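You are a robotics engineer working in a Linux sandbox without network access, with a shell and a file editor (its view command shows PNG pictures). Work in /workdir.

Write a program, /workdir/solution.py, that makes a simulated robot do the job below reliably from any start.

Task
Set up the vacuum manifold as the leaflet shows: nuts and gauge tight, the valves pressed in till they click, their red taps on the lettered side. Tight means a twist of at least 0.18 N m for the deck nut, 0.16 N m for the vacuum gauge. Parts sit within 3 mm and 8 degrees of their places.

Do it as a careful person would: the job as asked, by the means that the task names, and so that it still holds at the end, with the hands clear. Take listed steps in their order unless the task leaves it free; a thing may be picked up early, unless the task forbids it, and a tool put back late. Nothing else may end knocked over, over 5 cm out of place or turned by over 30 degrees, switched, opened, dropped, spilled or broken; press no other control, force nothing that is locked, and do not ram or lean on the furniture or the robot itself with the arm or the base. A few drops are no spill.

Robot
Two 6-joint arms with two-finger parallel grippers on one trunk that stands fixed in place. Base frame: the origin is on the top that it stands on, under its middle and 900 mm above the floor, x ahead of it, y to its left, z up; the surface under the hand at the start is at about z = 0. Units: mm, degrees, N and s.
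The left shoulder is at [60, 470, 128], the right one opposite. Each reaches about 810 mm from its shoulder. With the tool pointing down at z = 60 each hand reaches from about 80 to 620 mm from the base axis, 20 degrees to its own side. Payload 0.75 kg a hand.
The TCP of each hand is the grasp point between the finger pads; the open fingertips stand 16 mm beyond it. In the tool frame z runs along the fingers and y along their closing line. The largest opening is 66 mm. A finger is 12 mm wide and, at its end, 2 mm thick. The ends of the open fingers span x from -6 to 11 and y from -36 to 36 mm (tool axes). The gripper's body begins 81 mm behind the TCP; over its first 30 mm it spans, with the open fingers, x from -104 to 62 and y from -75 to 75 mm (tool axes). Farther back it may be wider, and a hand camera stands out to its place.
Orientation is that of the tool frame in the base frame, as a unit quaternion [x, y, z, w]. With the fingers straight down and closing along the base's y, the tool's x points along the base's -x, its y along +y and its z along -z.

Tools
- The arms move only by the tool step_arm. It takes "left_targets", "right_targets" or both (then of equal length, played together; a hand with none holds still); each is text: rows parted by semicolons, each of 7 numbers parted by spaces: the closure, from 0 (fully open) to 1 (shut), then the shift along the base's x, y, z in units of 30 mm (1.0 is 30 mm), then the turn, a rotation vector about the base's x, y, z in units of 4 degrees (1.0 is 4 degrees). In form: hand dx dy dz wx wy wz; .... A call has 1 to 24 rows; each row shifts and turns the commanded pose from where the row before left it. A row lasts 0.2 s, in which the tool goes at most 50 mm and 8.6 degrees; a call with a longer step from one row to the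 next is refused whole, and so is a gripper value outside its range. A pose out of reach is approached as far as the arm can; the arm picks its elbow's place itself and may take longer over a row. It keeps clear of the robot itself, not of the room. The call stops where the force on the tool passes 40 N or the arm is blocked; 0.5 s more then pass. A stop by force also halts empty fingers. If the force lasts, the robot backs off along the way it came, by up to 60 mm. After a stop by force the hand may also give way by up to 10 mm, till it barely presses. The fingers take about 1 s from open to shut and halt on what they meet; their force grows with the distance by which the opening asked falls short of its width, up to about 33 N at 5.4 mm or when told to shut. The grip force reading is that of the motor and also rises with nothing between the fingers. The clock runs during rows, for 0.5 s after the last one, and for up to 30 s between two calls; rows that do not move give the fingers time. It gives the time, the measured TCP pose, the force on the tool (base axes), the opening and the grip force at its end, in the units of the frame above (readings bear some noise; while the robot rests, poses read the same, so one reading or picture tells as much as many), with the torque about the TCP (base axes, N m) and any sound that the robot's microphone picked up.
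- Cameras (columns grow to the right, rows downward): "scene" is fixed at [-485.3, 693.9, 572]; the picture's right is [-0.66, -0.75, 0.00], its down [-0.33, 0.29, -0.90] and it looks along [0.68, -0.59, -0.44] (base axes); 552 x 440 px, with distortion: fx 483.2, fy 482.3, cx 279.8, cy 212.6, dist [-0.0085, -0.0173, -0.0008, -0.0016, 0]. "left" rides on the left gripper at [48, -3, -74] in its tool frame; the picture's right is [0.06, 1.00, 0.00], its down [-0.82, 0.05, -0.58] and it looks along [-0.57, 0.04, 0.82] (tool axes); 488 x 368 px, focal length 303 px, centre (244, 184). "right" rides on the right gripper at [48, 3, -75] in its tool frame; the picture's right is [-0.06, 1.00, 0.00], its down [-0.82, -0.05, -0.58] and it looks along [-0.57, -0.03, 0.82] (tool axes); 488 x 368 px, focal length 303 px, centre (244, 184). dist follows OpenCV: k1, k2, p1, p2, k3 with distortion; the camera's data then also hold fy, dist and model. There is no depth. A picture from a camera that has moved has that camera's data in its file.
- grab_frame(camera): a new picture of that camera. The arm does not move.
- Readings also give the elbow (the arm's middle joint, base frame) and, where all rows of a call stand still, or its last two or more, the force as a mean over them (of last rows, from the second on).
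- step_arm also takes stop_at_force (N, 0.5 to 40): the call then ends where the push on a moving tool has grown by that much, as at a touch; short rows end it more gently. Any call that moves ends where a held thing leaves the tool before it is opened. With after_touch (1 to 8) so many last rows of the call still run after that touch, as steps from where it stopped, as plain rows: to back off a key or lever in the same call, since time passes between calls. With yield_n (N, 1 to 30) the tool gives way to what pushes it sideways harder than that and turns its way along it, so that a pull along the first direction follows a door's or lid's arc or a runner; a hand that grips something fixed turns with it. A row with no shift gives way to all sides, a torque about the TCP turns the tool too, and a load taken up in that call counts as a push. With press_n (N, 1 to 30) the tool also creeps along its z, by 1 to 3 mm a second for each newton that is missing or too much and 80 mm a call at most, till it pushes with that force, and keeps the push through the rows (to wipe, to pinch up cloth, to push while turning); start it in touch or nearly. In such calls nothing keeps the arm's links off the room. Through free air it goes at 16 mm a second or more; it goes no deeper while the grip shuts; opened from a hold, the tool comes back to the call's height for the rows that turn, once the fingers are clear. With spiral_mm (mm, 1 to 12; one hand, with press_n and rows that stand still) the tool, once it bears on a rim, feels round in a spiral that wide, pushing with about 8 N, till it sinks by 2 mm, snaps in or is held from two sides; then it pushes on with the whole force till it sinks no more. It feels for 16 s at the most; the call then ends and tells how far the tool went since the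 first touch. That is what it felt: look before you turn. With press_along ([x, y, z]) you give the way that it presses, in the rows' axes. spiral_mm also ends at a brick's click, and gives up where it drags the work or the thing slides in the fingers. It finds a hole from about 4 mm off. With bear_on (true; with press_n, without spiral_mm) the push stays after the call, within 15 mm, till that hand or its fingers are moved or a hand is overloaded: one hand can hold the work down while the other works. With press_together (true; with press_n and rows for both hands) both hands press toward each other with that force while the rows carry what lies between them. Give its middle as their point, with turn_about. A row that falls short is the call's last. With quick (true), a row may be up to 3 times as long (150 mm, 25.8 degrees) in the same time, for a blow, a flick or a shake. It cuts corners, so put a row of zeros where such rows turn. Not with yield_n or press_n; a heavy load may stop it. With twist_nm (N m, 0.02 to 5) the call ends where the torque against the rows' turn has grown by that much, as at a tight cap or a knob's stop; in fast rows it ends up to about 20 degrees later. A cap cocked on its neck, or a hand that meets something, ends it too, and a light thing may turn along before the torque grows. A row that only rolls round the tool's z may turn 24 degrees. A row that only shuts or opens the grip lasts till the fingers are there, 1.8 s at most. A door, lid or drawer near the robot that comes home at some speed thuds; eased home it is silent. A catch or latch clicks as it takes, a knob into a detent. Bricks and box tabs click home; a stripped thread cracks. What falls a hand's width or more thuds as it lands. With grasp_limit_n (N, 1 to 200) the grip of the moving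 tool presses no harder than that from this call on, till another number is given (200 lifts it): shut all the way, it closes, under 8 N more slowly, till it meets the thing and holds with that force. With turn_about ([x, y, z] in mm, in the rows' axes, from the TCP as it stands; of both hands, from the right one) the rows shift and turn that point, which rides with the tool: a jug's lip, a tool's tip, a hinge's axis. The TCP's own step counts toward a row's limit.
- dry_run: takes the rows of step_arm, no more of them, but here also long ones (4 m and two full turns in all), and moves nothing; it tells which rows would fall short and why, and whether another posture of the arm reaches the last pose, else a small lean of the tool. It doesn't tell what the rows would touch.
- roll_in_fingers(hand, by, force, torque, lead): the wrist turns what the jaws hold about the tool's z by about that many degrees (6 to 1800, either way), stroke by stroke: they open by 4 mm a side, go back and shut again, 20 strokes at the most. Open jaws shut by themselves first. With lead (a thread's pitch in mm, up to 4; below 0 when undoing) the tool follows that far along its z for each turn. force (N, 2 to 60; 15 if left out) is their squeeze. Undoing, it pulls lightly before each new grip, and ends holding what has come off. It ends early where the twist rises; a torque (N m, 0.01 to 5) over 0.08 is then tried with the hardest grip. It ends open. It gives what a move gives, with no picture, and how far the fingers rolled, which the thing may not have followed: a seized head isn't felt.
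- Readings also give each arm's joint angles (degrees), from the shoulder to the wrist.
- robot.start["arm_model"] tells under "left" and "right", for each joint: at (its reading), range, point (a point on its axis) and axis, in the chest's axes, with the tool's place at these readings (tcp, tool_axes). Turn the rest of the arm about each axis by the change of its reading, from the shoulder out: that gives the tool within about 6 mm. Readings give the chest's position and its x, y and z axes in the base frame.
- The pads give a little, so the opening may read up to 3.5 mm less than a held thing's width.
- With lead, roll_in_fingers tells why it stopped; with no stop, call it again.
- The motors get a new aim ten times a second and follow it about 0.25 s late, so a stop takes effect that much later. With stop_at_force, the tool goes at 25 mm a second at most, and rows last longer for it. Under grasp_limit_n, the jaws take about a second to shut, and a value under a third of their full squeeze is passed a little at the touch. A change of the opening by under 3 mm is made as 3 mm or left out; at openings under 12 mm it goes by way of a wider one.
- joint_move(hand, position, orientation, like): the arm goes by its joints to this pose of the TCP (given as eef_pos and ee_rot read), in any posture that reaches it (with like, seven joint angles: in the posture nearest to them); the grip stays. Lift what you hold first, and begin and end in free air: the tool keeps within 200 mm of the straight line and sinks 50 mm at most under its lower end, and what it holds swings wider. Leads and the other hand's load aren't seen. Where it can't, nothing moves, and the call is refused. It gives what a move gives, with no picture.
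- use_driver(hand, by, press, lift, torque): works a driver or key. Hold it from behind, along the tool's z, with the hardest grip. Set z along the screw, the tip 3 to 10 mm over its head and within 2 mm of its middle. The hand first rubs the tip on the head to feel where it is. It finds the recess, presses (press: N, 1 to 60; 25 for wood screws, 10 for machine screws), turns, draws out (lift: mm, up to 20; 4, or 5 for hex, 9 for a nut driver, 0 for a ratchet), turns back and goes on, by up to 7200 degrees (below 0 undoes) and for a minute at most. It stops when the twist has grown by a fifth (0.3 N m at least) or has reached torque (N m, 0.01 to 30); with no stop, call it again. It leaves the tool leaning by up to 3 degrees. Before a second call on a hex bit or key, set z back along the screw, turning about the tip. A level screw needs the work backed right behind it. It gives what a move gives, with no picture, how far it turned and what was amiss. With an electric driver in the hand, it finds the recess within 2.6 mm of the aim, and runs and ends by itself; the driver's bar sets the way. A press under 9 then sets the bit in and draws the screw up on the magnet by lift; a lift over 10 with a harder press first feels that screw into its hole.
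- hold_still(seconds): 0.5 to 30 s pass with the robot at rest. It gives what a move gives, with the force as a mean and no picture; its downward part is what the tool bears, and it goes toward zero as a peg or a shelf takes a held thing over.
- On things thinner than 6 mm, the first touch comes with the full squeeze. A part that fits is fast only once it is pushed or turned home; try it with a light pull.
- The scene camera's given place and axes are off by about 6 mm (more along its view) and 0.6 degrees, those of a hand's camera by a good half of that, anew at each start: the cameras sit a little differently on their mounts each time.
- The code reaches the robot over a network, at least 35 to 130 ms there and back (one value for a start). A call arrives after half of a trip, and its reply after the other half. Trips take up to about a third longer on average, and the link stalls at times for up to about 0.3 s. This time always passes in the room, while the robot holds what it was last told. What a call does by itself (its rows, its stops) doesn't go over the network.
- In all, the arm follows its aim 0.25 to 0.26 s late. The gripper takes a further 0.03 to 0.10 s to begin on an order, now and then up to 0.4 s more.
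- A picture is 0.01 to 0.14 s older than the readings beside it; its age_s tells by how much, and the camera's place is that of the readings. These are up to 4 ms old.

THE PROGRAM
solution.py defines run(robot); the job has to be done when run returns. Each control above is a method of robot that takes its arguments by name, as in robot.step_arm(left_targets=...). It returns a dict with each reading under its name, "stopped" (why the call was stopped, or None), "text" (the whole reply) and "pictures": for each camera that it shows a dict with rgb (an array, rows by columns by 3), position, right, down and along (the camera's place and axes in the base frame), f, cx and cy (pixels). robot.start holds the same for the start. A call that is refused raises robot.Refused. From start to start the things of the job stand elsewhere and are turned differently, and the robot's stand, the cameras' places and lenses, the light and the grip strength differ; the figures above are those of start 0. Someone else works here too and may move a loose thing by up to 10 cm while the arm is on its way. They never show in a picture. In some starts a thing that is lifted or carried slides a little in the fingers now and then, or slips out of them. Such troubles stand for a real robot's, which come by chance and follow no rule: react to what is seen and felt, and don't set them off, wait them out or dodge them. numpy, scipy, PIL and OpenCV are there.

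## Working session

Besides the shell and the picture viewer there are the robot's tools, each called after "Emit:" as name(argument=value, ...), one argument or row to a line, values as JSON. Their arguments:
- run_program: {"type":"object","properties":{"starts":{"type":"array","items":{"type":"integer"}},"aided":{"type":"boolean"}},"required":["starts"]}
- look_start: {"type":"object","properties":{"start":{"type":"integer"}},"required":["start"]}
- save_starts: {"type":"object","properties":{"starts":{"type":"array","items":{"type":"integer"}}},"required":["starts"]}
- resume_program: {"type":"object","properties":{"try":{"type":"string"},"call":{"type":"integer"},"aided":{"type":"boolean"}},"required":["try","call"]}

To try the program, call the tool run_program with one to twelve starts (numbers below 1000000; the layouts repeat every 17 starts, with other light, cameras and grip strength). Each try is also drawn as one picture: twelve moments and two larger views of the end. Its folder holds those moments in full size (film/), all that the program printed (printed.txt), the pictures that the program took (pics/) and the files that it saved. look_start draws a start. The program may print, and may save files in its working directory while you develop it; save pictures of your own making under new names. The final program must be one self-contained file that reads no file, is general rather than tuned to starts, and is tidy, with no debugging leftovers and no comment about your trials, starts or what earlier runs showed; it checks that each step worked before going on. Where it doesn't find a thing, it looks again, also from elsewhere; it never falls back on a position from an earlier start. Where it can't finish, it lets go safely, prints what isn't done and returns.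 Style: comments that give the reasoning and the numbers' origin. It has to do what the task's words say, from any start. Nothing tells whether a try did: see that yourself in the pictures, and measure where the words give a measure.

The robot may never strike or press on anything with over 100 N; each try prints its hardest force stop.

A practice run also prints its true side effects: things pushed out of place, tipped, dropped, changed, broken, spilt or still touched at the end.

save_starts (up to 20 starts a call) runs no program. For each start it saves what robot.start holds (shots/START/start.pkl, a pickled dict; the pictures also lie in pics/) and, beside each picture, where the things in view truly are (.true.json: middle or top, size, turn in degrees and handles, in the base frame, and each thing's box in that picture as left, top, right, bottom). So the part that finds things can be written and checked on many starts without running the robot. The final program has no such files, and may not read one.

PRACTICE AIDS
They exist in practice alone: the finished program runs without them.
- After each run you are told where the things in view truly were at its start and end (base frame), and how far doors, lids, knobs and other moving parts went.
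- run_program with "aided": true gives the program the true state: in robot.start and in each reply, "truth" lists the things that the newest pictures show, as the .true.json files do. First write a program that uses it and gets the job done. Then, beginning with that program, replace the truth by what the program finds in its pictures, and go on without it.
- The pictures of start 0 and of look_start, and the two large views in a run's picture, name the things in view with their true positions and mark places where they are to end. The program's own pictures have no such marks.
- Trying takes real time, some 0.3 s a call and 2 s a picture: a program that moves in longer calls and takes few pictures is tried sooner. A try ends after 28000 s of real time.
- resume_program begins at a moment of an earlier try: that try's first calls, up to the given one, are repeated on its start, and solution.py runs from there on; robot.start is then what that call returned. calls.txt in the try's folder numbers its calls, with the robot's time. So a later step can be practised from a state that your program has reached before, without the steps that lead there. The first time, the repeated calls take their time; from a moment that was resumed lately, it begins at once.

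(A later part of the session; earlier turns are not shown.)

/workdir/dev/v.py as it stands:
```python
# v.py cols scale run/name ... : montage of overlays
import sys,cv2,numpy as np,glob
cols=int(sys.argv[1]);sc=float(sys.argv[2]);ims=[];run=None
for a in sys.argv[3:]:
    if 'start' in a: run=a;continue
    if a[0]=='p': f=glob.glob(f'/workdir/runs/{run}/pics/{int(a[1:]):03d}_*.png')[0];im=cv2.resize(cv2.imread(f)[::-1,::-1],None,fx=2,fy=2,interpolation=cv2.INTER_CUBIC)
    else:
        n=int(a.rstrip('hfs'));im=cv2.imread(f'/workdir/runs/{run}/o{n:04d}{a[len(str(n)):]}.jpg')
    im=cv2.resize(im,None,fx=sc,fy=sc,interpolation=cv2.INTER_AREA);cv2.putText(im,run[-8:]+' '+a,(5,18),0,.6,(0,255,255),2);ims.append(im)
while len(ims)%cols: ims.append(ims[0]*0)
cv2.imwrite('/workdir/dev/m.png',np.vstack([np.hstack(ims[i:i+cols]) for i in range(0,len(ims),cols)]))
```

Emit:
run_program(
  starts=[82,53,59,86,87,89],
  aided=true,
)

```text
start 82: the program ran to its end; ended at 320 s after 181 calls; force stops 0; side effects: none; picture: runs/051_start82/film.png
truly, at the start (base frame, mm): manifold base middle [258.0, 91.0, 42.0], turned -94.0 degrees; waste trough middle [279.0, -130.0, 22.0], turned 1.0 degrees; manifold deck middle [250.0, 330.0, 6.0], turned -7.0 degrees; spin column middle [278.0, 514.0, 26.0], turned -85.0 degrees; column funnel middle [265.0, -205.0, 34.0], turned -87.0 degrees; spin column middle [323.0, 518.0, 26.0], turned -85.0 degrees; column funnel middle [310.0, -203.0, 34.0], turned -87.0 degrees; spin column middle [367.0, 522.0, 26.0], turned -85.0 degrees; column funnel middle [355.0, -201.0, 34.0], turned -87.0 degrees; spin column middle [412.0, 527.0, 26.0], turned -85.0 degrees; column funnel middle [400.0, -199.0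, 34.0], turned -87.0 degrees; deck nut middle [183.0, -307.0, 8.0], turned -89.0 degrees; deck nut middle [326.0, -324.0, 8.0], turned -53.0 degrees; vacuum gauge middle [390.0, -311.0, 18.0], turned -95.0 degrees; luer valve middle [279.0, 469.0, 29.0], turned -85.0 degrees; luer valve middle [324.0, 473.0, 29.0], turned -85.0 degrees
truly, at the end (base frame, mm): manifold base middle [257.0, 91.0, 42.0], turned -94.0 degrees; waste trough middle [279.0, -130.0, 22.0], turned 1.0 degrees; manifold deck middle [250.0, 330.0, 6.0], turned -7.0 degrees; spin column middle [278.0, 514.0, 26.0], turned -85.0 degrees; spin column middle [323.0, 518.0, 26.0], turned -85.0 degrees; spin column middle [367.0, 522.0, 26.0], turned -85.0 degrees; spin column middle [412.0, 527.0, 26.0], turned -85.0 degrees; deck nut middle [183.0, -307.0, 8.0], turned -89.0 degrees; deck nut middle [326.0, -324.0, 8.0], turned -53.0 degrees; vacuum gauge middle [247.0, -51.0, 68.0], turned -167.0 degrees; luer valve middle [279.0, 469.0, 29.0], turned -85.0 degrees; luer valve middle [324.0, 473.0, 29.0], turned -85.0 degrees; luer valve middle [369.0, 477.0, 29.0], turned -85.0 degrees; luer valve middle [413.0, 482.0, 29.0], turned -85.0 degrees; narrow parts block middle [332.0, -202.0, 9.0], turned -87.0 degrees; wide parts block middle [347.0, 498.0, 9.0], turned -85.0 degrees

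start 53: the program ran to its end; ended at 1131 s after 332 calls; force stops 0; side effects: none; picture: runs/051_start53/film.png
truly, at the start (base frame, mm): manifold base middle [253.0, 141.0, 42.0], turned -97.0 degrees; waste trough middle [230.0, -104.0, 22.0], turned -12.0 degrees; manifold deck middle [299.0, 366.0, 6.0], turned 0.0 degrees; spin column middle [235.0, 533.0, 26.0], turned -102.0 degrees; column funnel middle [123.0, -218.0, 34.0], turned -94.0 degrees; spin column middle [279.0, 524.0, 26.0], turned -102.0 degrees; column funnel middle [168.0, -222.0, 34.0], turned -94.0 degrees; spin column middle [323.0, 515.0, 26.0], turned -102.0 degrees; column funnel middle [212.0, -225.0, 34.0], turned -94.0 degrees; spin column middle [367.0, 506.0, 26.0], turned -102.0 degrees; column funnel middle [257.0, -228.0, 34.0], turned -94.0 degrees; deck nut middle [261.0, -319.0, 8.0], turned -56.0 degrees; vacuum gauge middle [382.0, -330.0, 18.0], turned -80.0 degrees; luer valve middle [222.0, 490.0, 29.0], turned -102.0 degrees; luer valve middle [267.0, 481.0, 29.0], turned -102.0 degrees; luer valve middle [311.0, 472.0, 29.0], turned -102.0 degrees
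truly, at the end (base frame, mm): manifold base middle [253.0, 141.0, 42.0], turned -97.0 degrees; waste trough middle [230.0, -104.0, 22.0], turned -12.0 degrees; manifold deck middle [299.0, 366.0, 6.0], turned 0.0 degrees; spin column middle [235.0, 533.0, 26.0], turned -102.0 degrees; column funnel middle [123.0, -218.0, 34.0], turned -94.0 degrees; spin column middle [279.0, 524.0, 26.0], turned -102.0 degrees; column funnel middle [168.0, -222.0, 34.0], turned -94.0 degrees; spin column middle [323.0, 515.0, 26.0], turned -102.0 degrees; column funnel middle [212.0, -225.0, 34.0], turned -94.0 degrees; spin column middle [367.0, 506.0, 26.0], turned -102.0 degrees; column funnel middle [257.0, -228.0, 34.0], turned -94.0 degrees; deck nut middle [167.0, -303.0, 8.0], turned -54.0 degrees; deck nut middle [261.0, -319.0, 8.0], turned -56.0 degrees; vacuum gauge middle [382.0, -461.0, 18.0], turned -4.0 degrees; luer valve middle [222.0, 490.0, 29.0], turned -102.0 degrees; luer valve middle [267.0, 481.0, 29.0], turned -102.0 degrees

start 59: the program ran to its end; ended at 290 s after 137 calls; force stops 0; side effects: none; picture: runs/051_start59/film.png
truly, at the start (base frame, mm): manifold base middle [250.0, 118.0, 42.0], turned -106.0 degrees; waste trough middle [237.0, -113.0, 22.0], turned -3.0 degrees; manifold deck middle [339.0, 386.0, 6.0], turned 3.0 degrees; spin column middle [261.0, 530.0, 26.0], turned -91.0 degrees; column funnel middle [205.0, -196.0, 34.0], turned -89.0 degrees; spin column middle [306.0, 529.0, 26.0], turned -91.0 degrees; column funnel middle [250.0, -195.0, 34.0], turned -89.0 degrees; spin column middle [351.0, 529.0, 26.0], turned -91.0 degrees; column funnel middle [295.0, -194.0, 34.0], turned -89.0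 degrees; spin column middle [396.0, 528.0, 26.0], turned -91.0 degrees; column funnel middle [340.0, -194.0, 34.0], turned -89.0 degrees; deck nut middle [129.0, -304.0, 8.0], turned -126.0 degrees; deck nut middle [219.0, -295.0, 8.0], turned -110.0 degrees; vacuum gauge middle [383.0, -262.0, 18.0], turned -69.0 degrees; luer valve middle [257.0, 485.0, 29.0], turned -91.0 degrees; luer valve middle [302.0, 484.0, 29.0], turned -91.0 degrees
truly, at the end (base frame, mm): manifold base middle [249.0, 118.0, 42.0], turned -106.0 degrees; waste trough middle [237.0, -113.0, 22.0], turned -3.0 degrees; manifold deck middle [339.0, 386.0, 6.0], turned 3.0 degrees; spin column middle [261.0, 530.0, 26.0], turned -91.0 degrees; column funnel middle [205.0, -196.0, 34.0], turned -89.0 degrees; spin column middle [306.0, 529.0, 26.0], turned -91.0 degrees; column funnel middle [250.0, -195.0, 34.0], turned -89.0 degrees; spin column middle [351.0, 529.0, 26.0], turned -91.0 degrees; column funnel middle [295.0, -194.0, 34.0], turned -89.0 degrees; spin column middle [396.0, 528.0, 26.0], turned -91.0 degrees; column funnel middle [340.0, -194.0, 34.0], turned -89.0 degrees; deck nut middle [129.0, -304.0, 8.0], turned -126.0 degrees; deck nut middle [218.0, -294.0, 8.0], turned -111.0 degrees; vacuum gauge middle [211.0, -19.0, 68.0], turned 124.0 degrees; luer valve middle [257.0, 485.0, 29.0], turned -91.0 degrees; luer valve middle [302.0, 484.0, 29.0], turned -91.0 degrees

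start 86: the program ran to its end; ended at 479 s after 156 calls; force stops 2, the hardest at 40 N; side effects: none; picture: runs/051_start86/film.png
truly, at the start (base frame, mm): manifold base middle [246.0, 137.0, 42.0], turned -79.0 degrees; waste trough middle [284.0, -114.0, 22.0], turned 8.0 degrees; manifold deck middle [326.0, 357.0, 6.0], turned 0.0 degrees; spin column middle [267.0, 513.0, 26.0], turned -89.0 degrees; column funnel middle [207.0, -199.0, 34.0], turned -88.0 degrees; spin column middle [312.0, 514.0, 26.0], turned -89.0 degrees; column funnel middle [252.0, -198.0, 34.0], turned -88.0 degrees; spin column middle [357.0, 515.0, 26.0], turned -89.0 degrees; column funnel middle [297.0, -196.0, 34.0], turned -88.0 degrees; spin column middle [402.0, 516.0, 26.0], turned -89.0 degrees; column funnel middle [342.0, -194.0, 34.0], turned -88.0 degrees; deck nut middle [109.0, -212.0, 8.0], turned -77.0 degrees; deck nut middle [133.0, -273.0, 8.0], turned -108.0 degrees; vacuum gauge middle [427.0, -253.0, 18.0], turned -123.0 degrees; luer valve middle [265.0, 468.0, 29.0], turned -89.0 degrees; luer valve middle [310.0, 469.0, 29.0], turned -89.0 degrees
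truly, at the end (base frame, mm): manifold base middle [246.0, 137.0, 42.0], turned -79.0 degrees; waste trough middle [306.0, -81.0, 22.0], turned 8.0 degrees; manifold deck middle [326.0, 357.0, 6.0], turned 0.0 degrees; spin column middle [267.0, 513.0, 26.0], turned -89.0 degrees; column funnel middle [311.0, -132.0, 34.0], turned -101.0 degrees; spin column middle [312.0, 514.0, 26.0], turned -89.0 degrees; column funnel middle [355.0, -142.0, 34.0], turned -99.0 degrees; spin column middle [357.0, 515.0, 26.0], turned -89.0 degrees; column funnel middle [399.0, -151.0, 34.0], turned -90.0 degrees; spin column middle [402.0, 516.0, 26.0], turned -89.0 degrees; column funnel middle [443.0, -161.0, 34.0], turned -113.0 degrees; deck nut middle [109.0, -212.0, 8.0], turned -77.0 degrees; deck nut middle [133.0, -273.0, 8.0], turned -108.0 degrees; vacuum gauge middle [410.0, -108.0, 18.0], turned -127.0 degrees; luer valve middle [265.0, 468.0, 29.0], turned -89.0 degrees; luer valve middle [310.0, 469.0, 29.0], turned -89.0 degrees

start 87: the program ran to its end; ended at 314 s after 164 calls; force stops 0; side effects: none; picture: runs/051_start87/film.png
truly, at the start (base frame, mm): manifold base middle [253.0, 141.0, 42.0], turned -97.0 degrees; waste trough middle [230.0, -104.0, 22.0], turned -12.0 degrees; manifold deck middle [299.0, 366.0, 6.0], turned 0.0 degrees; spin column middle [235.0, 533.0, 26.0], turned -102.0 degrees; column funnel middle [123.0, -218.0, 34.0], turned -94.0 degrees; spin column middle [279.0, 524.0, 26.0], turned -102.0 degrees; column funnel middle [168.0, -222.0, 34.0], turned -94.0 degrees; spin column middle [323.0, 515.0, 26.0], turned -102.0 degrees; column funnel middle [212.0, -225.0, 34.0], turned -94.0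 degrees; spin column middle [367.0, 506.0, 26.0], turned -102.0 degrees; column funnel middle [257.0, -228.0, 34.0], turned -94.0 degrees; deck nut middle [167.0, -303.0, 8.0], turned -54.0 degrees; deck nut middle [261.0, -319.0, 8.0], turned -56.0 degrees; vacuum gauge middle [382.0, -330.0, 18.0], turned -80.0 degrees; luer valve middle [222.0, 490.0, 29.0], turned -102.0 degrees; luer valve middle [267.0, 481.0, 29.0], turned -102.0 degrees
truly, at the end (base frame, mm): manifold base middle [252.0, 140.0, 42.0], turned -97.0 degrees; waste trough middle [230.0, -104.0, 22.0], turned -12.0 degrees; manifold deck middle [299.0, 366.0, 6.0], turned 0.0 degrees; spin column middle [235.0, 533.0, 26.0], turned -102.0 degrees; column funnel middle [123.0, -218.0, 34.0], turned -94.0 degrees; spin column middle [279.0, 524.0, 26.0], turned -102.0 degrees; column funnel middle [168.0, -222.0, 34.0], turned -94.0 degrees; spin column middle [323.0, 515.0, 26.0], turned -102.0 degrees; column funnel middle [212.0, -225.0, 34.0], turned -94.0 degrees; spin column middle [367.0, 506.0, 26.0], turned -102.0 degrees; column funnel middle [257.0, -228.0, 34.0], turned -94.0 degrees; deck nut middle [167.0, -303.0, 8.0], turned -54.0 degrees; deck nut middle [261.0, -319.0, 8.0], turned -56.0 degrees; vacuum gauge middle [234.0, -1.0, 68.0], turned -162.0 degrees; luer valve middle [222.0, 490.0, 29.0], turned -102.0 degrees; luer valve middle [267.0, 481.0, 29.0], turned -102.0 degrees

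start 89: the program ran to its end; ended at 427 s after 258 calls; force stops 0; side effects: none; picture: runs/051_start89/film.png
truly, at the start (base frame, mm): manifold base middle [228.0, 164.0, 42.0], turned -80.0 degrees; waste trough middle [173.0, -115.0, 22.0], turned 12.0 degrees; manifold deck middle [297.0, 392.0, 6.0], turned 0.0 degrees; spin column middle [245.0, 527.0, 26.0], turned -95.0 degrees; column funnel middle [323.0, -210.0, 34.0], turned -89.0 degrees; spin column middle [289.0, 523.0, 26.0], turned -95.0 degrees; column funnel middle [368.0, -210.0, 34.0], turned -89.0 degrees; spin column middle [334.0, 519.0, 26.0], turned -95.0 degrees; column funnel middle [413.0, -209.0, 34.0], turned -89.0 degrees; spin column middle [379.0, 515.0, 26.0], turned -95.0 degrees; column funnel middle [458.0, -209.0, 34.0], turned -89.0 degrees; deck nut middle [122.0, -223.0, 8.0], turned -117.0 degrees; deck nut middle [152.0, -322.0, 8.0], turned -98.0 degrees; vacuum gauge middle [218.0, -213.0, 18.0], turned -54.0 degrees; luer valve middle [238.0, 483.0, 29.0], turned -95.0 degrees; luer valve middle [282.0, 479.0, 29.0], turned -95.0 degrees
truly, at the end (base frame, mm): manifold base middle [222.0, 159.0, 42.0], turned -82.0 degrees; waste trough middle [173.0, -115.0, 22.0], turned 12.0 degrees; manifold deck middle [297.0, 392.0, 6.0], turned 0.0 degrees; spin column middle [245.0, 527.0, 26.0], turned -95.0 degrees; spin column middle [289.0, 523.0, 26.0], turned -95.0 degrees; spin column middle [334.0, 519.0, 26.0], turned -95.0 degrees; column funnel middle [413.0, -209.0, 34.0], turned -89.0 degrees; spin column middle [379.0, 515.0, 26.0], turned -95.0 degrees; column funnel middle [458.0, -209.0, 34.0], turned -89.0 degrees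; deck nut middle [122.0, -223.0, 8.0], turned -117.0 degrees; deck nut middle [152.0, -322.0, 8.0], turned -98.0 degrees; vacuum gauge middle [240.0, 18.0, 68.0], turned 20.0 degrees; luer valve middle [238.0, 483.0, 29.0], turned -95.0 degrees; luer valve middle [282.0, 479.0, 29.0], turned -95.0 degrees; luer valve middle [327.0, 475.0, 29.0], turned -95.0 degrees; luer valve middle [372.0, 471.0, 29.0], turned -95.0 degrees
```

```bash
cd /workdir; cp dev/solution50.py solution.py; for d in runs/051_*; do echo "# $d"; sed -n '/DROP/,$p' $d/log.txt | grep "DROP\|find gauge (\|BACKOFF\|PICKED\|set down\|DONE\|TROUBLE\|hold NOT\|SEAT" | cut -c1-125 | head -14; done
```

```text
# runs/051_start53
DROP (380, -330) 40
gauge: cannot find the gauge BACKOFF insist:1833 > fasten:1753 > take:1539 > relocate:1328
gauge: cannot find the gauge BACKOFF insist:1833 > fasten:1753 > take:1539 > relocate:1328
127 t428 r find gauge (367.8 -453.5 -0.0 yaw 0.2 tilt 0.0)
gauge: cannot find the gauge BACKOFF insist:1833 > fasten:1753 > take:1543 > pick:1400 > in_place:1318 > relocate:1328
186 t621 r find gauge (373.4 -448.6 0.0 yaw 0.0 tilt 0.0)
gauge: cannot find the gauge BACKOFF insist:1833 > fasten:1753 > take:1543 > pick:1400 > in_place:1318 > relocate:1328
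236 t794 r find gauge (372.5 -461.0 0.0 yaw 0.0 tilt 0.0)
gauge: cannot find the gauge BACKOFF insist:1833 > fasten:1753 > take:1543 > pick:1403 > in_place:1318 > relocate:1328
gauge: cannot find the gauge BACKOFF insist:1833 > fasten:1753 > take:1543 > pick:1400 > in_place:1318 > relocate:1328
TROUBLE gave up
# runs/051_start59
DROP (390, -300) 65
43 t121 r find gauge (238.9 -363.7 21.7 yaw 90.6 tilt 89.9)
56 t144 r PICKED gauge w 42.2 heading -35 lean 130
58 t146 r PICKED gauge w 42.2 heading -36 lean 130
58 t146 r set down at (310.0 -330.0 0.0 yaw 139.3 tilt 0.0)
80 t185 r PICKED gauge w 42.4 heading 34 lean 179
137 t290 r SEAT gauge:205/232 0.89 [-0.25  0.09  0.12  0.13 -0.2   0.01] base (256.9 108.5 0.3 yaw -106.0 tilt 0.0)
DONE
# runs/051_start82
DROP (400, -380) 55
40 t98 r find gauge (400.4 -249.9 35.0 yaw 160.5 tilt 178.5)
53 t122 r PICKED gauge w 42.2 heading 71 lean 130
55 t123 r PICKED gauge w 42.2 heading 71 lean 129
55 t123 r set down at (270.0 -320.0 21.5 yaw 55.5 tilt 88.5)
78 t166 r PICKED gauge w 42.2 heading -30 lean 130
80 t168 r PICKED gauge w 42.2 heading -31 lean 130
80 t168 r set down at (290.0 -270.0 0.0 yaw 60.1 tilt 0.0)
101 t204 r PICKED gauge w 42.2 heading 75 lean 180
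181 t320 r SEAT gauge:207/235 0.89 [-0.35 -0.07  0.19  0.23 -0.38  0.  ] base (256.2 95.2 0.5 yaw -93.9 tilt 0.1)
DONE
# runs/051_start86
DROP (390, -290) 55
36 t89 r find gauge (379.3 -130.6 35.1 yaw 90.0 tilt 178.1)
gauge: the right arm did not get there: stopped in row 7 (right hand): the force on the tool passed its limit at 40 N (the re
gauge: the right arm did not get there: stopped in row 5 (right hand): the force on the tool passed its limit at 40 N (the re
59 t135 r find gauge (398.9 -109.1 34.9 yaw -23.5 tilt 179.4)
65 t157 r find gauge (398.2 -109.1 34.9 yaw -112.9 tilt 179.4)
71 t178 r find gauge (399.0 -108.8 34.9 yaw 7.8 tilt 179.3)
77 t200 r find gauge (398.8 -108.9 34.9 yaw 6.4 tilt 179.3)
83 t223 r find gauge (398.7 -108.7 34.9 yaw -111.7 tilt 179.3)
89 t244 r find gauge (399.1 -108.8 34.9 yaw 60.0 tilt 179.3)
gauge: cannot get hold of the gauge BACKOFF insist:1833 > fasten:1753 > take:1543 > pick:1422
95 t266 r find gauge (398.8 -108.6 34.9 yaw -110.0 tilt 179.3)
101 t287 r find gauge (398.9 -108.9 34.9 yaw -43.0 tilt 179.3)
107 t308 r find gauge (398.8 -109.0 34.9 yaw 99.3 tilt 179.2)
# runs/051_start87
DROP (380, -330) 65
38 t93 r find gauge (470.0 -314.1 35.1 yaw -40.0 tilt 179.5)
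51 t116 r PICKED gauge w 42.5 heading 5 lean 130
53 t118 r PICKED gauge w 42.5 heading 5 lean 130
53 t118 r set down at (330.0 -280.0 21.7 yaw 14.2 tilt 89.0)
76 t162 r PICKED gauge w 42.3 heading 105 lean 131
78 t164 r PICKED gauge w 42.3 heading 106 lean 131
78 t164 r set down at (330.0 -320.0 0.2 yaw -175.7 tilt 1.2)
100 t203 r PICKED gauge w 42.5 heading 33 lean 179
164 t314 r SEAT gauge:220/230 0.96 [-0.22  0.21  0.36  0.31 -0.3   0.  ] base (251.5 142.1 0.4 yaw -97.4 tilt 0.0)
DONE
# runs/051_start89
DROP (310, -330) 15
66 t144 r find gauge (380.0 -287.8 35.1 yaw -20.0 tilt 178.9)
79 t168 r PICKED gauge w 42.2 heading 70 lean 130
81 t170 r PICKED gauge w 42.2 heading 71 lean 130
81 t170 r set down at (270.0 -260.0 21.8 yaw 25.0 tilt 89.4)
104 t212 r PICKED gauge w 42.2 heading 116 lean 129
106 t213 r PICKED gauge w 42.2 heading 116 lean 129
106 t213 r set down at (310.0 -330.0 0.0 yaw -128.0 tilt 0.0)
128 t254 r PICKED gauge w 42.7 heading 37 lean 180
258 t427 r SEAT gauge:214/234 0.92 [-0.17 -0.06  0.45  0.06 -0.5   0.  ] base (221.6 157.9 0.3 yaw -82.5 tilt 0.1)
DONE
```

```bash
cd /workdir; cmp solution.py dev/solution50.py && echo same; sed -n '/DROP/,$p' runs/051_start86/log.txt | head -24 | sed 's/(the re.*BACKOFF/ /;s/stopped in row.*at 40 N//' | cut -c1-170; python dev/v.py 2 .5 051_start86 36f 59f
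```

```text
same
DROP (390, -290) 55
== state dropped call 33
36 t89 r look frack:0.86/318
36 t89 r find gauge (379.3 -130.6 35.1 yaw 90.0 tilt 178.1)
39 t100 r look gauge:0.70/162
41 t102 r look gauge:0.68/169
gauge: the right arm did not get there:    insist:1833 > fasten:1753 > take:1543 > pick:1405 > approach:1074 > glide:1055 > play:1020 > send:1007
48 t112 r look gauge:0.77/158
50 t114 r look gauge:0.65/163
gauge: the right arm did not get there:    insist:1833 > fasten:1753 > take:1543 > pick:1405 > approach:1074 > glide:1055 > play:1020 > send:1007
   no match gauge 0.15
56 t124 r look 
56 t124 r find gauge NO
59 t135 r look 
59 t135 r find gauge (398.9 -109.1 34.9 yaw -23.5 tilt 179.4)
   no match gauge 0.13
62 t146 r look 
62 t146 r find gauge NO
65 t157 r look gauge:0.73/131
65 t157 r find gauge (398.2 -109.1 34.9 yaw -112.9 tilt 179.4)
   no match gauge 0.19
68 t167 r look 
68 t167 r find gauge NO
71 t178 r look gauge:0.85/126 base:0.89/45
```

View /workdir/dev/m.png

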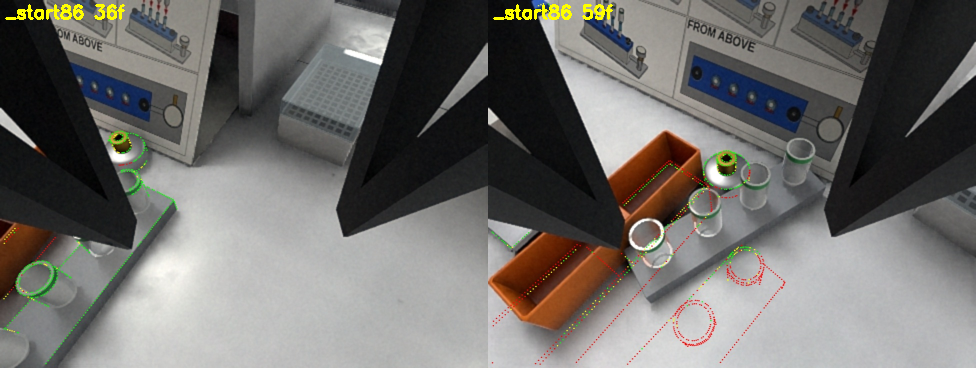

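```bash
cd /workdir; ls; ls dev | head -80; wc -l src/*.py solution.py; cmp solution.py dev/solution50.py && echo same; diff -r src src_bak50 | grep -c '^[<>]'
```

```text
cases
dev
pics
runs
shots
solution.py
src
src_bak38
src_bak41
src_bak45
src_bak48
src_bak50
start0
__pycache__
ba0.py
ba1.pkl
ba1.py
ba2.pkl
ba2.py
bench123.pkl
bench34.pkl
bench39.pkl
bench456.pkl
build.py
c004.pkl
cases.py
cases033.pkl
col0.pkl
col1.pkl
core.py
core_old.py
dbg.py
drops.py
e0.txt
e1.txt
edge0.py
edit.py
fing.pkl
fing.py
full.py
g.py
gdrop.py
k1.py
k2.pkl
k2.py
k3.py
k4.py
k5.py
k6.py
kin0.py
lib0.py
m.png
m0.png
m04153.png
m04156.png
m04456.png
m1.png
m2.png
mont.py
o_003_left.png
o_006_left.png
o_008_left.png
o_010_left.png
o_013_left.png
o_015_left.png
o_017_left.png
o_021_left.png
o_026_left.png
o_029_left.png
o_031_left.png
o_034_left.png
o_036_left.png
o_040_left.png
o_042_left.png
o_046_right.png
o_049_right.png
o_051_right.png
o_053_right.png
ortho.py
ov.py
ov2.py
rec_new.out
rec_old.out
replay.out
replay.py
ring.py
scene.py
shapes0.py
show.py
slides.py
solution48.py
solution50.py
sum.py
   109 src/a_geometry.py
   253 src/b_shapes.py
   159 src/c_vision.py
   273 src/d_world.py
   349 src/e_arm.py
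   216 src/f_bench.py
   337 src/g_hands.py
   180 src/h_job.py
  1859 solution.py
  3735 total
same
53
```

```bash
cd /workdir; diff -ru src_bak50 src -x __pycache__
```

```text
diff -ru -x __pycache__ src_bak50/a_geometry.py src/a_geometry.py
--- src_bak50/a_geometry.py	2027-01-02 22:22:02.960685711 +0000
+++ src/a_geometry.py	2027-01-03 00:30:32.518394626 +0000
@@ -79,7 +79,8 @@
 
 
 def tilt_of(pose):
-    return np.arccos(np.clip(abs(pose[2, 2]), 0, 1)) / DEG
+    """How far a frame's z leans from that of the frame it is given in."""
+    return np.arccos(np.clip(pose[2, 2], -1, 1)) / DEG
 
 
 def on_bench(pose):
diff -ru -x __pycache__ src_bak50/b_shapes.py src/b_shapes.py
--- src_bak50/b_shapes.py	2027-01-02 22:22:02.960724251 +0000
+++ src/b_shapes.py	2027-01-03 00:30:32.518927236 +0000
@@ -51,11 +51,11 @@
             self.line((x - half_length, dy, z), (x + half_length, dy, z), UP, (0, -side, 0))
             self.line((x + dx, -half_width, z), (x + dx, half_width, z), UP, (-side, 0, 0))
 
-    def ring(self, radius, z, rim=ANY, fold=ANY, face=1, x=0.0):
-        """The upper (face 1) or lower (face -1) rim of a cylinder, or a flat circle (face 0)."""
+    def ring(self, radius, z, rim=ANY, fold=ANY, face=1, x=0.0, side=UP):
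+        """The upper (face 1) or lower (face -1) rim of a cylinder, or a circle on a flat side (face 0)."""
         angle = np.linspace(0, 2 * np.pi, int(np.clip(6 * radius, 16, 90)), endpoint=False)
         out = np.c_[np.cos(angle), np.sin(angle), 0 * angle]
-        faces = (UP * face, out, out + UP * face, rim, fold) if face else (UP, UP, out, rim, rim)
+        faces = (UP * face, out, out + UP * face, rim, fold) if face else (side, side, out, rim, rim)
         self.add((x, 0, z) + radius * out, np.cross(UP, out), *faces)
 
     def tube(self, radius, low, high, kind=ANY, x=0.0):
@@ -193,8 +193,10 @@
     shape.ring(22, 33.55, rim=NONE)
     shape.ring(22, 17.9, face=-1)
     shape.tube(22, 17.9, 33.55)
-    shape.tube(7.3, 0, 17.9, WARM)
-    shape.ring(7.3, 0, WARM, face=-1)
+    shape.tube(8.6, 0, 14.5, WARM)
+    shape.ring(8.6, 0, WARM, face=-1)
+    shape.ring(8.6, 14.5, WARM, face=0, side=-UP)
+    shape.ring(4.5, 0, DARK, face=0, side=-UP)
     return shape
 
 
diff -ru -x __pycache__ src_bak50/f_bench.py src/f_bench.py
--- src_bak50/f_bench.py	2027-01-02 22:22:02.960791351 +0000
+++ src/f_bench.py	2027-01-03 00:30:32.519400016 +0000
@@ -34,9 +34,12 @@
     The hand can lean 50 degrees before its body meets the bench.  So it takes a lying part aslant
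     from the top end, and leans the other way to fit it.  From straight above it can only move it.
     """
-    if tilt_of(pose) < 40:
+    tilt, upward = round(tilt_of(pose)), round(bearing(pose[2]))
+    if tilt < 40:
         return [(yaw, lean, (shift, 0, 0)) for shift, lean, yaw in product(hold.shifts, hold.leans, hold.yaws)]
-    tilt, upward = round(np.arccos(pose[2, 2]) / DEG), round(bearing(pose[2]))
+    if tilt > 140:                            # the gauge on its face: tips 7 mm over the bench, past the axis
+        return [(yaw, lean - 180, tuple(apply(at(yaw=yaw), (-5, 0, GAUGE_TOP - 7 - hold.z)).round()))
+                for lean, yaw in product((50, 35, 0), ROUND)]
     shift = tuple((5 * UP - 2 * pose[2, :3]).round())         # clear of a tap, and past the axis
     return [(upward, lean - tilt, shift) for lean in (50, 35, 0)] + [(upward + 180, tilt, shift)]
 
diff -ru -x __pycache__ src_bak50/g_hands.py src/g_hands.py
--- src_bak50/g_hands.py	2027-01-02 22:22:02.960807301 +0000
+++ src/g_hands.py	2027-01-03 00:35:37.265149311 +0000
@@ -123,6 +123,17 @@
         self.lower(arm, part.source, 6)
         self.release(arm, None)
 
+    def rest_for(self, part):
+        """How to set down a part that had fallen over, with its top towards x.
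+
+        The gauge can stand, so the hand leans back to right it, by the 40 degrees that the bench
+        allows.  Let go, it settles from its face onto its rim, and the next time onto its stem.
+        """
+        if part is not self.gauge:
+            return part.shape.lying(tilt_of(part.source), 180 - bearing(part.source[2]))
+        held = pointing(0, 0, 0) @ part.local
+        return part.shape.lying(max(tilt_of(held) - 40, 0), 180 - bearing(held[2]))
+
     def relay_spot(self, giver, taker):
         """A free spot where one hand can set down what it holds, and this or the other can work."""
         thing = giver.held
@@ -130,11 +141,11 @@
         # The giver should face the middle; a long thing is to lie across the arms' way.
         yaw, middle = yaw_of(thing.pose()), 70 if giver is self.right else -70
         yaw -= wrap(heading(giver.pose()) - middle) if thing.hold.yaws is ROUND else wrap(yaw, 180)
-        for x, y in product(range(130, 340, 20), range(-370, 400, 10)):
-            spot = at(x, y, 0, yaw)
-            if tilt_of(thing.source) > 40:    # a lying part points its top at the taker
-                turn = bearing(taker.links.shoulder - (x, y, 0)) - bearing(thing.source[:, 2])
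-                spot = at(x, y, thing.source[2, 3], turn) @ frame(thing.source[:3, :3])
+        # A fallen part points its top past the taker's shoulder, so that the hand has room to lean.
+        fallen = tilt_of(thing.source) > 40
+        rests = [at(yaw=turn) @ self.rest_for(thing) for turn in (-70, 70)] if fallen else [at(yaw=yaw)]
+        for x, y, rest in product(range(130, 340, 20), range(-370, 400, 10), rests):
+            spot = at(x, y, 0, fallen * bearing(taker.links.shoulder - (x, y, 0))) @ rest
             room = min(self.clearance(apply(spot, thing.shape.rows[::4, :3]), stack),
                        self.clearance(apply(spot @ inv(thing.local), hand), stack))
             far = max(np.hypot(*(arm.links.shoulder[:2] - (x, y))) for arm in (giver, taker))
@@ -163,7 +174,7 @@
     def take(self, arm, part):
         """Get a part into this hand, with the other's help if it is too far off."""
         other = self.other(arm)
-        for _ in range(3):
+        for _ in range(5):
             if arm.held is not part:
                 if not part.root().known:
                     self.relocate(part.root(), self.left if part.pose()[1, 3] > 0 else self.right)
@@ -172,9 +183,9 @@
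                 self.park(other)
                 self.pick(arm, part)
                 self.lift(arm)
-            if tilt_of(part.local) < 60:
+            if 180 - tilt_of(part.local) < (28 if part is self.gauge else 60):
                 return
-            self.pass_on(arm, arm, part)      # it lay so that it could only be taken from above
+            self.pass_on(arm, arm, part)      # it had fallen, and sits too aslant in the fingers
         raise Trouble(f"the {part.name} lies too awkwardly")
 
     def turn_in_seat(self, arm, goal):
@@ -183,7 +194,7 @@
         turn = yaw_of(goal.support.root().pose()) + goal.facing - heading(seat @ inv(part.local))
         if part.hold.yaws is not ROUND:
             return turn - wrap(turn, 360 / len(part.hold.yaws))
-        if tilt_of(part.local) < 30:
+        if 180 - tilt_of(part.local) < 30:
             return turn
         body = hand_points(part.hold.opening)
 
diff -ru -x __pycache__ src_bak50/h_job.py src/h_job.py
--- src_bak50/h_job.py	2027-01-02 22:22:02.960823121 +0000
+++ src/h_job.py	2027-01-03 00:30:32.522522726 +0000
@@ -21,7 +21,7 @@
                 self.relocate(thing, self.other(arm))
             self.park(arm)
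         # From now on a round part may also lie in one of these ways (tilt, roll), as its shape allows.
-        for parts, falls in (([self.gauge], [(51,), (90,)]), (self.nuts + self.funnels, [(90,)]),
+        for parts, falls in (([self.gauge], [(53,), (90,), (180,)]), (self.nuts + self.funnels, [(90,)]),
                              (self.columns, [(87,)]), (self.valves, [(90, 0), (90, 180), (105, 90)])):
             self.falls.update(dict.fromkeys(parts, falls))
 
```

```bash
cd /workdir; cat src/f_bench.py
```

```text
# ---------------------------------------------------------------------------- finding things

BENCH_LOW, BENCH_HIGH = np.array([10, -440]), np.array([540, 610])     # where the hands can work
ON_BENCH = spread((25, 25, .2), (.1, .1, 8))       # just found: only the bench's plane is certain
NUDGED = spread((2, 2, .1), (.03, .03, .7))        # what a touch does to a loose thing
IN_RACK = spread(.4, (1.5, 1.5, 3))
LET_GO = spread((.7, .7, 3), (3, 3, 5))            # in its seat, but perhaps not right home
TUMBLED = spread((15, 15, 8), 6)                   # dropped, and leaning on something
LYING = spread((10, 10, .7), (5, 3, 8))            # fallen over on the bench
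# Each arm's views (x, y, z, yaw) of its half of the bench; they overlap and differ in direction.
VIEWS = {"left": ((250, 330, 230, -90), (260, 380, 220, 0), (320, 440, 220, 90), (330, 300, 240, 90),
                  (140, 140, 210, 0), (260, 200, 240, -90), (330, 200, 240, -140)),
         "right": ((250, -160, 260, 90), (250, -260, 260, 90), (250, -350, 260, 90),
                   (330, -240, 200, 0), (260, -260, 200, 170), (330, -230, 200, -70),
                   (200, -120, 200, 20))}
PARKED = {"left": (300, 380, 220, 0), "right": (300, -380, 220, 30)}

# How a part is gripped: the height of the finger tips on it, the opening beforehand, what the
# opening then reads, where the camera may look (in the part's axes), how the tool may lean, how
# far from the middle it may be, and the greatest squeeze, which is less for thin-walled parts.
Hold = namedtuple("Hold", "z opening width yaws leans shifts force", defaults=[(0,), (0,), 200])
ROUND = tuple(range(-180, 180, 15))
STAND_OFF = at(15, 0, -80)                    # from this far back the camera sees the part whole


def grip_pose(hold, yaw, lean, shift=(0, 0, 0)):
    """The tool in the part's frame.  The tips end 17 mm beyond the TCP, 2.4 mm off its axis."""
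    return at(*shift) @ pointing(0, 0, hold.z, yaw, lean) @ at(-2.4, 0, -17)


def grips_on(hold, pose):
    """The ways (yaw, lean, shift) to grip a part at this pose.

    The hand can lean 50 degrees before its body meets the bench.  So it takes a lying part aslant
    from the top end, and leans the other way to fit it.  From straight above it can only move it.
    """
    tilt, upward = round(tilt_of(pose)), round(bearing(pose[2]))
    if tilt < 40:
        return [(yaw, lean, (shift, 0, 0)) for shift, lean, yaw in product(hold.shifts, hold.leans, hold.yaws)]
    if tilt > 140:                            # the gauge on its face: tips 7 mm over the bench, past the axis
        return [(yaw, lean - 180, tuple(apply(at(yaw=yaw), (-5, 0, GAUGE_TOP - 7 - hold.z)).round()))
                for lean, yaw in product((50, 35, 0), ROUND)]
    shift = tuple((5 * UP - 2 * pose[2, :3]).round())         # clear of a tap, and past the axis
    return [(upward, lean - tilt, shift) for lean in (50, 35, 0)] + [(upward + 180, tilt, shift)]


class Bench:
    """The things of the job, and the ways to find them."""

    def __init__(self, robot):
        self.robot, self.world = robot, World()
        world = self.world
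        self.base = Node(world, "manifold base", base_shape())
        self.deck = Node(world, "deck", deck_shape(), Hold(2.5, 66, 57.6, (0, 180), (0,), (0, -20, 20, -40, 40)))
        # The trough is held by its middle wall; leaning, the camera sees past the fingers.
        self.trough = Node(world, "waste trough", trough_shape(), Hold(27, 36, 11, (-90, 90), (20,)))
        self.gauge = Node(world, "gauge", gauge_shape(), Hold(14, 66, 42, ROUND, (0, 20)))
        self.rack = Node(world, "valve rack", rack_shape(45))
        self.funnel_rack = Node(world, "funnel rack", rack_shape(22.3), Hold(4, 62, 44, (0, 180), (0,), (0, -20, 20)))
        self.nuts = [Node(world, f"nut {k + 1}", nut_shape(), Hold(3, 46, 24.8, ROUND)) for k in range(2)]
        self.valves, self.columns, self.funnels = (
            [Node(world, f"{name} {k + 1}", shape, hold) for k in range(4)] for name, shape, hold in (
                ("valve", valve_shape(), Hold(24, 32, 13, (90,))),
                ("column", column_shape(), Hold(19, 32, 13, ROUND, force=12)),
                ("funnel", funnel_shape(), Hold(33, 40, 22, ROUND, (15, 25), force=18))))
        for k, x in enumerate(RACK_HOLES):
            for part, rack, hole in ((self.valves[k], self.rack, at(x, -22.5, 8.2, -90)),
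                                     (self.columns[k], self.rack, at(x, 22.5, 8.2)),
                                     (self.funnels[k], self.funnel_rack, at(x, 0, 5))):
                part.put(rack, hole, IN_RACK).seats[rack] = hole
        self.falls, self.homes, self.failed_grips = {}, {}, Counter()
        self.left, self.right = Arm(robot, world, "left"), Arm(robot, world, "right")

    def other(self, arm):
        return self.right if arm is self.left else self.left

    def park(self, arm):
        if np.hypot(*(arm.pose()[:2, 3] - PARKED[arm.side][:2])) > 20:
            arm.travel(pointing(*PARKED[arm.side]), self.safe_height(arm))

    def look(self, arm, wanted=None, ignored=None):
        """Take a picture and learn from it; returns it with the stacks that fitted."""
        picture = arm.photo()
        return picture, self.world.update(picture, arm.camera, wanted, ignored)

    def turns_of(self, thing):
        """The turns that a search has to try, given the thing's symmetry."""
        if thing.hold and thing.hold.yaws is ROUND:
            return [0]
        if thing in (self.base, self.rack) and not thing.known:
            return np.arange(-180, 180, 2.5)
        return yaw_of(thing.pose()) + np.arange(-90, 90, 2.5)

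    def scan_for(self, thing, arm, picture, turns):
        """Where on the bench a picture suggests that a thing stands or lies."""
        camera, stack = arm.camera.pose(), thing.put(None, np.eye(4), ON_BENCH).stack()
        middle = camera[:2, 3] + 200 * camera[:2, 2]
        low, high = np.maximum(middle - 280, BENCH_LOW), np.minimum(middle + 280, BENCH_HIGH)
        parts = [(part.shape, part.pose()) for part in stack if part.pose()[2, 3] < STUD_TOP]
        places = [(None, place, ON_BENCH) for place in picture.scan(camera, parts, low, high, turns)]
        for fall in self.falls.get(thing, []):
            rest = thing.shape.lying(*fall)
            places += [(None, place @ rest, LYING, inv(rest)) for place in
                       picture.scan(camera, [(thing.shape, rest)], low, high, range(0, 360, 10))]
        return places

    def find(self, thing, arm, picture):
        """Search a picture for a thing, and keep the place that fits best."""
        world, last, known = self.world, thing.pose(), thing.known
        before, turns = world.save(), self.turns_of(thing)
        likely = [(None, on_bench(last), ON_BENCH)]
        if not known:
            likely += [(support, seat, LET_GO) for support, seat in thing.seats.items()]
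            likely += [(None, at(z=z) @ on_bench(last), TUMBLED) for z in np.arange(15, last[2, 3], 20)[:3]]
        best, best_score = None, 0
        for pitch in world.pitches(arm.camera):
            world.restore(before)
            world.nudge(pitch)
            places = likely + self.scan_for(thing, arm, picture, turns)
            unplaced, stack = world.save(), thing.stack()
            for place in places:
                world.restore(unplaced)
                thing.put(*place)
                shown, met = sum((world.match(picture, arm.camera, stack, .6, 1) or {}).values(), np.zeros(2))
                origin = thing.pose()[None, :3, 3]
                free = thing.parent or self.clearance(origin * (1, 1, 0) + UP, stack, []) > 0 or origin[0, 2] > 8
                score = met - .5 * shown - 10 * pitch.any()    # another pitch has to do clearly better
                if free and met > 35 and score > best_score:
                    best, best_score = world.save(), score
        world.restore(best or before)
        if best and thing is self.base and not known and not self.tell_ends(arm, picture):
            world.restore(before)
            return False
        return best is not None

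    def tell_ends(self, arm, picture):
        """Turn the base's frame the way that its plate and post show; False if they hardly show."""
        merits = []
        for _ in range(2):
            self.base.reframe(END_FOR_END)
            shown, met = self.world.agreement(picture, arm.camera, [self.base])[1][self.base]
            merits.append(met - .5 * shown)
        if merits[0] > merits[1]:
            self.base.reframe(END_FOR_END)
        return abs(merits[0] - merits[1]) > 15

    def search(self, arm, things, views):
        """Look from view to view until these things are found; returns those that are not."""
        arm.set_opening(FULL_OPENING)
        for view in views:
            arm.travel(pointing(*view), max(view[2], self.safe_height(arm)))
            picture, _ = self.look(arm)
            things = [thing for thing in things if not self.find(thing, arm, picture)]
            if not things:
                break
        return things

    def views_of(self, arm, place):
        """Views from several sides that have this place on the bench in their middle."""
        outward = place - arm.links.shoulder
        yaws = bearing(outward) + np.array([0, 70, -70, 140, -140])
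        back = max(110, np.hypot(*outward[:2]) - 480)
        views = [(*apply(at(*place[:2], 0, yaw), (-back, 0, 190)), yaw) for yaw in yaws]
        return [view for view in views if arm.posture_for(pointing(*view)) is not None
                and self.clearance(apply(pointing(*view), hand_points(FULL_OPENING)), []) > 15]

    def in_place(self, arm, thing):
        """Whether a loose thing still stands where it was; if not, it is found again."""
        was = thing.pose()
        thing.loosen(NUDGED, frame(was[:3, :3].T))
        picture, fitted = self.look(arm, thing)
        if thing in fitted:
            return np.linalg.norm(gap(was, thing.pose())[:3]) < 15
        if arm.held or not self.find(thing, arm, picture):       # what it holds blocks the view
            self.relocate(thing, arm)
        return False

    def relocate(self, thing, first):
        """Search round a thing's last place and then all over, with either hand that is empty."""
        for arm in first, self.other(first):
            if not arm.held:
                self.park(self.other(arm))
                if not self.search(arm, [thing], self.views_of(arm, thing.pose()[:3, 3]) + list(VIEWS[arm.side])):
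                    return self.park(self.other(first))
        raise Trouble(f"cannot find the {thing.name}")

    def safe_height(self, arm):
        """A height of the TCP at which the fingers and their load pass 30 mm over all parts."""
        load = arm.held.stack() if arm.held else []
        tops = [part.pose()[2, 3] + part.shape.corners()[1, 2] for part in self.world.parts()
                if not part.root().parent]
        hang = [arm.pose()[2, 3] - part.pose()[2, 3] for part in load]
        return max(tops + [STUD_TOP]) + max(hang + [20]) + 30

    def clearance(self, points, ignored, fixtures=FIXTURES):
        """How far these points stay from all that stands on the bench."""
        parts = [part for part in self.world.parts() if part not in ignored and not part.root().parent]
        return distance(points, fixtures + [(part.pose(), box) for part in parts
                                            for box in part.shape.bulk or [part.shape.corners()]])

    def best_grip(self, arm, part, pose, ignored):
        """The grip on a part at this pose that is in reach and leaves most room: merit, grip."""
        best, hold, hand = (-np.inf, None), part.hold, hand_points(part.hold.opening)
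        for yaw, lean, shift in grips_on(hold, pose):
            tool = pose @ grip_pose(hold, yaw, lean, shift)
            # Beyond 20 mm more room is of no use; then a central, upright, unwound grip is better.
            room = min(self.clearance(apply(tool, hand), ignored),
                       distance(apply(tool @ STAND_OFF, hand), FIXTURES), 20)
            merit = room - abs(lean) / 5 - abs(shift[0]) / 2 - 6 * self.failed_grips[part, (yaw, lean, shift)]
            if merit > best[0]:
                angles = arm.posture_for(tool @ STAND_OFF)
                if angles is not None and arm.posture_for(at(z=45) @ tool) is not None:
                    best = max(best, (merit - abs(angles[5]) / 50, (yaw, lean, shift)), key=lambda b: b[0])
        return best
```

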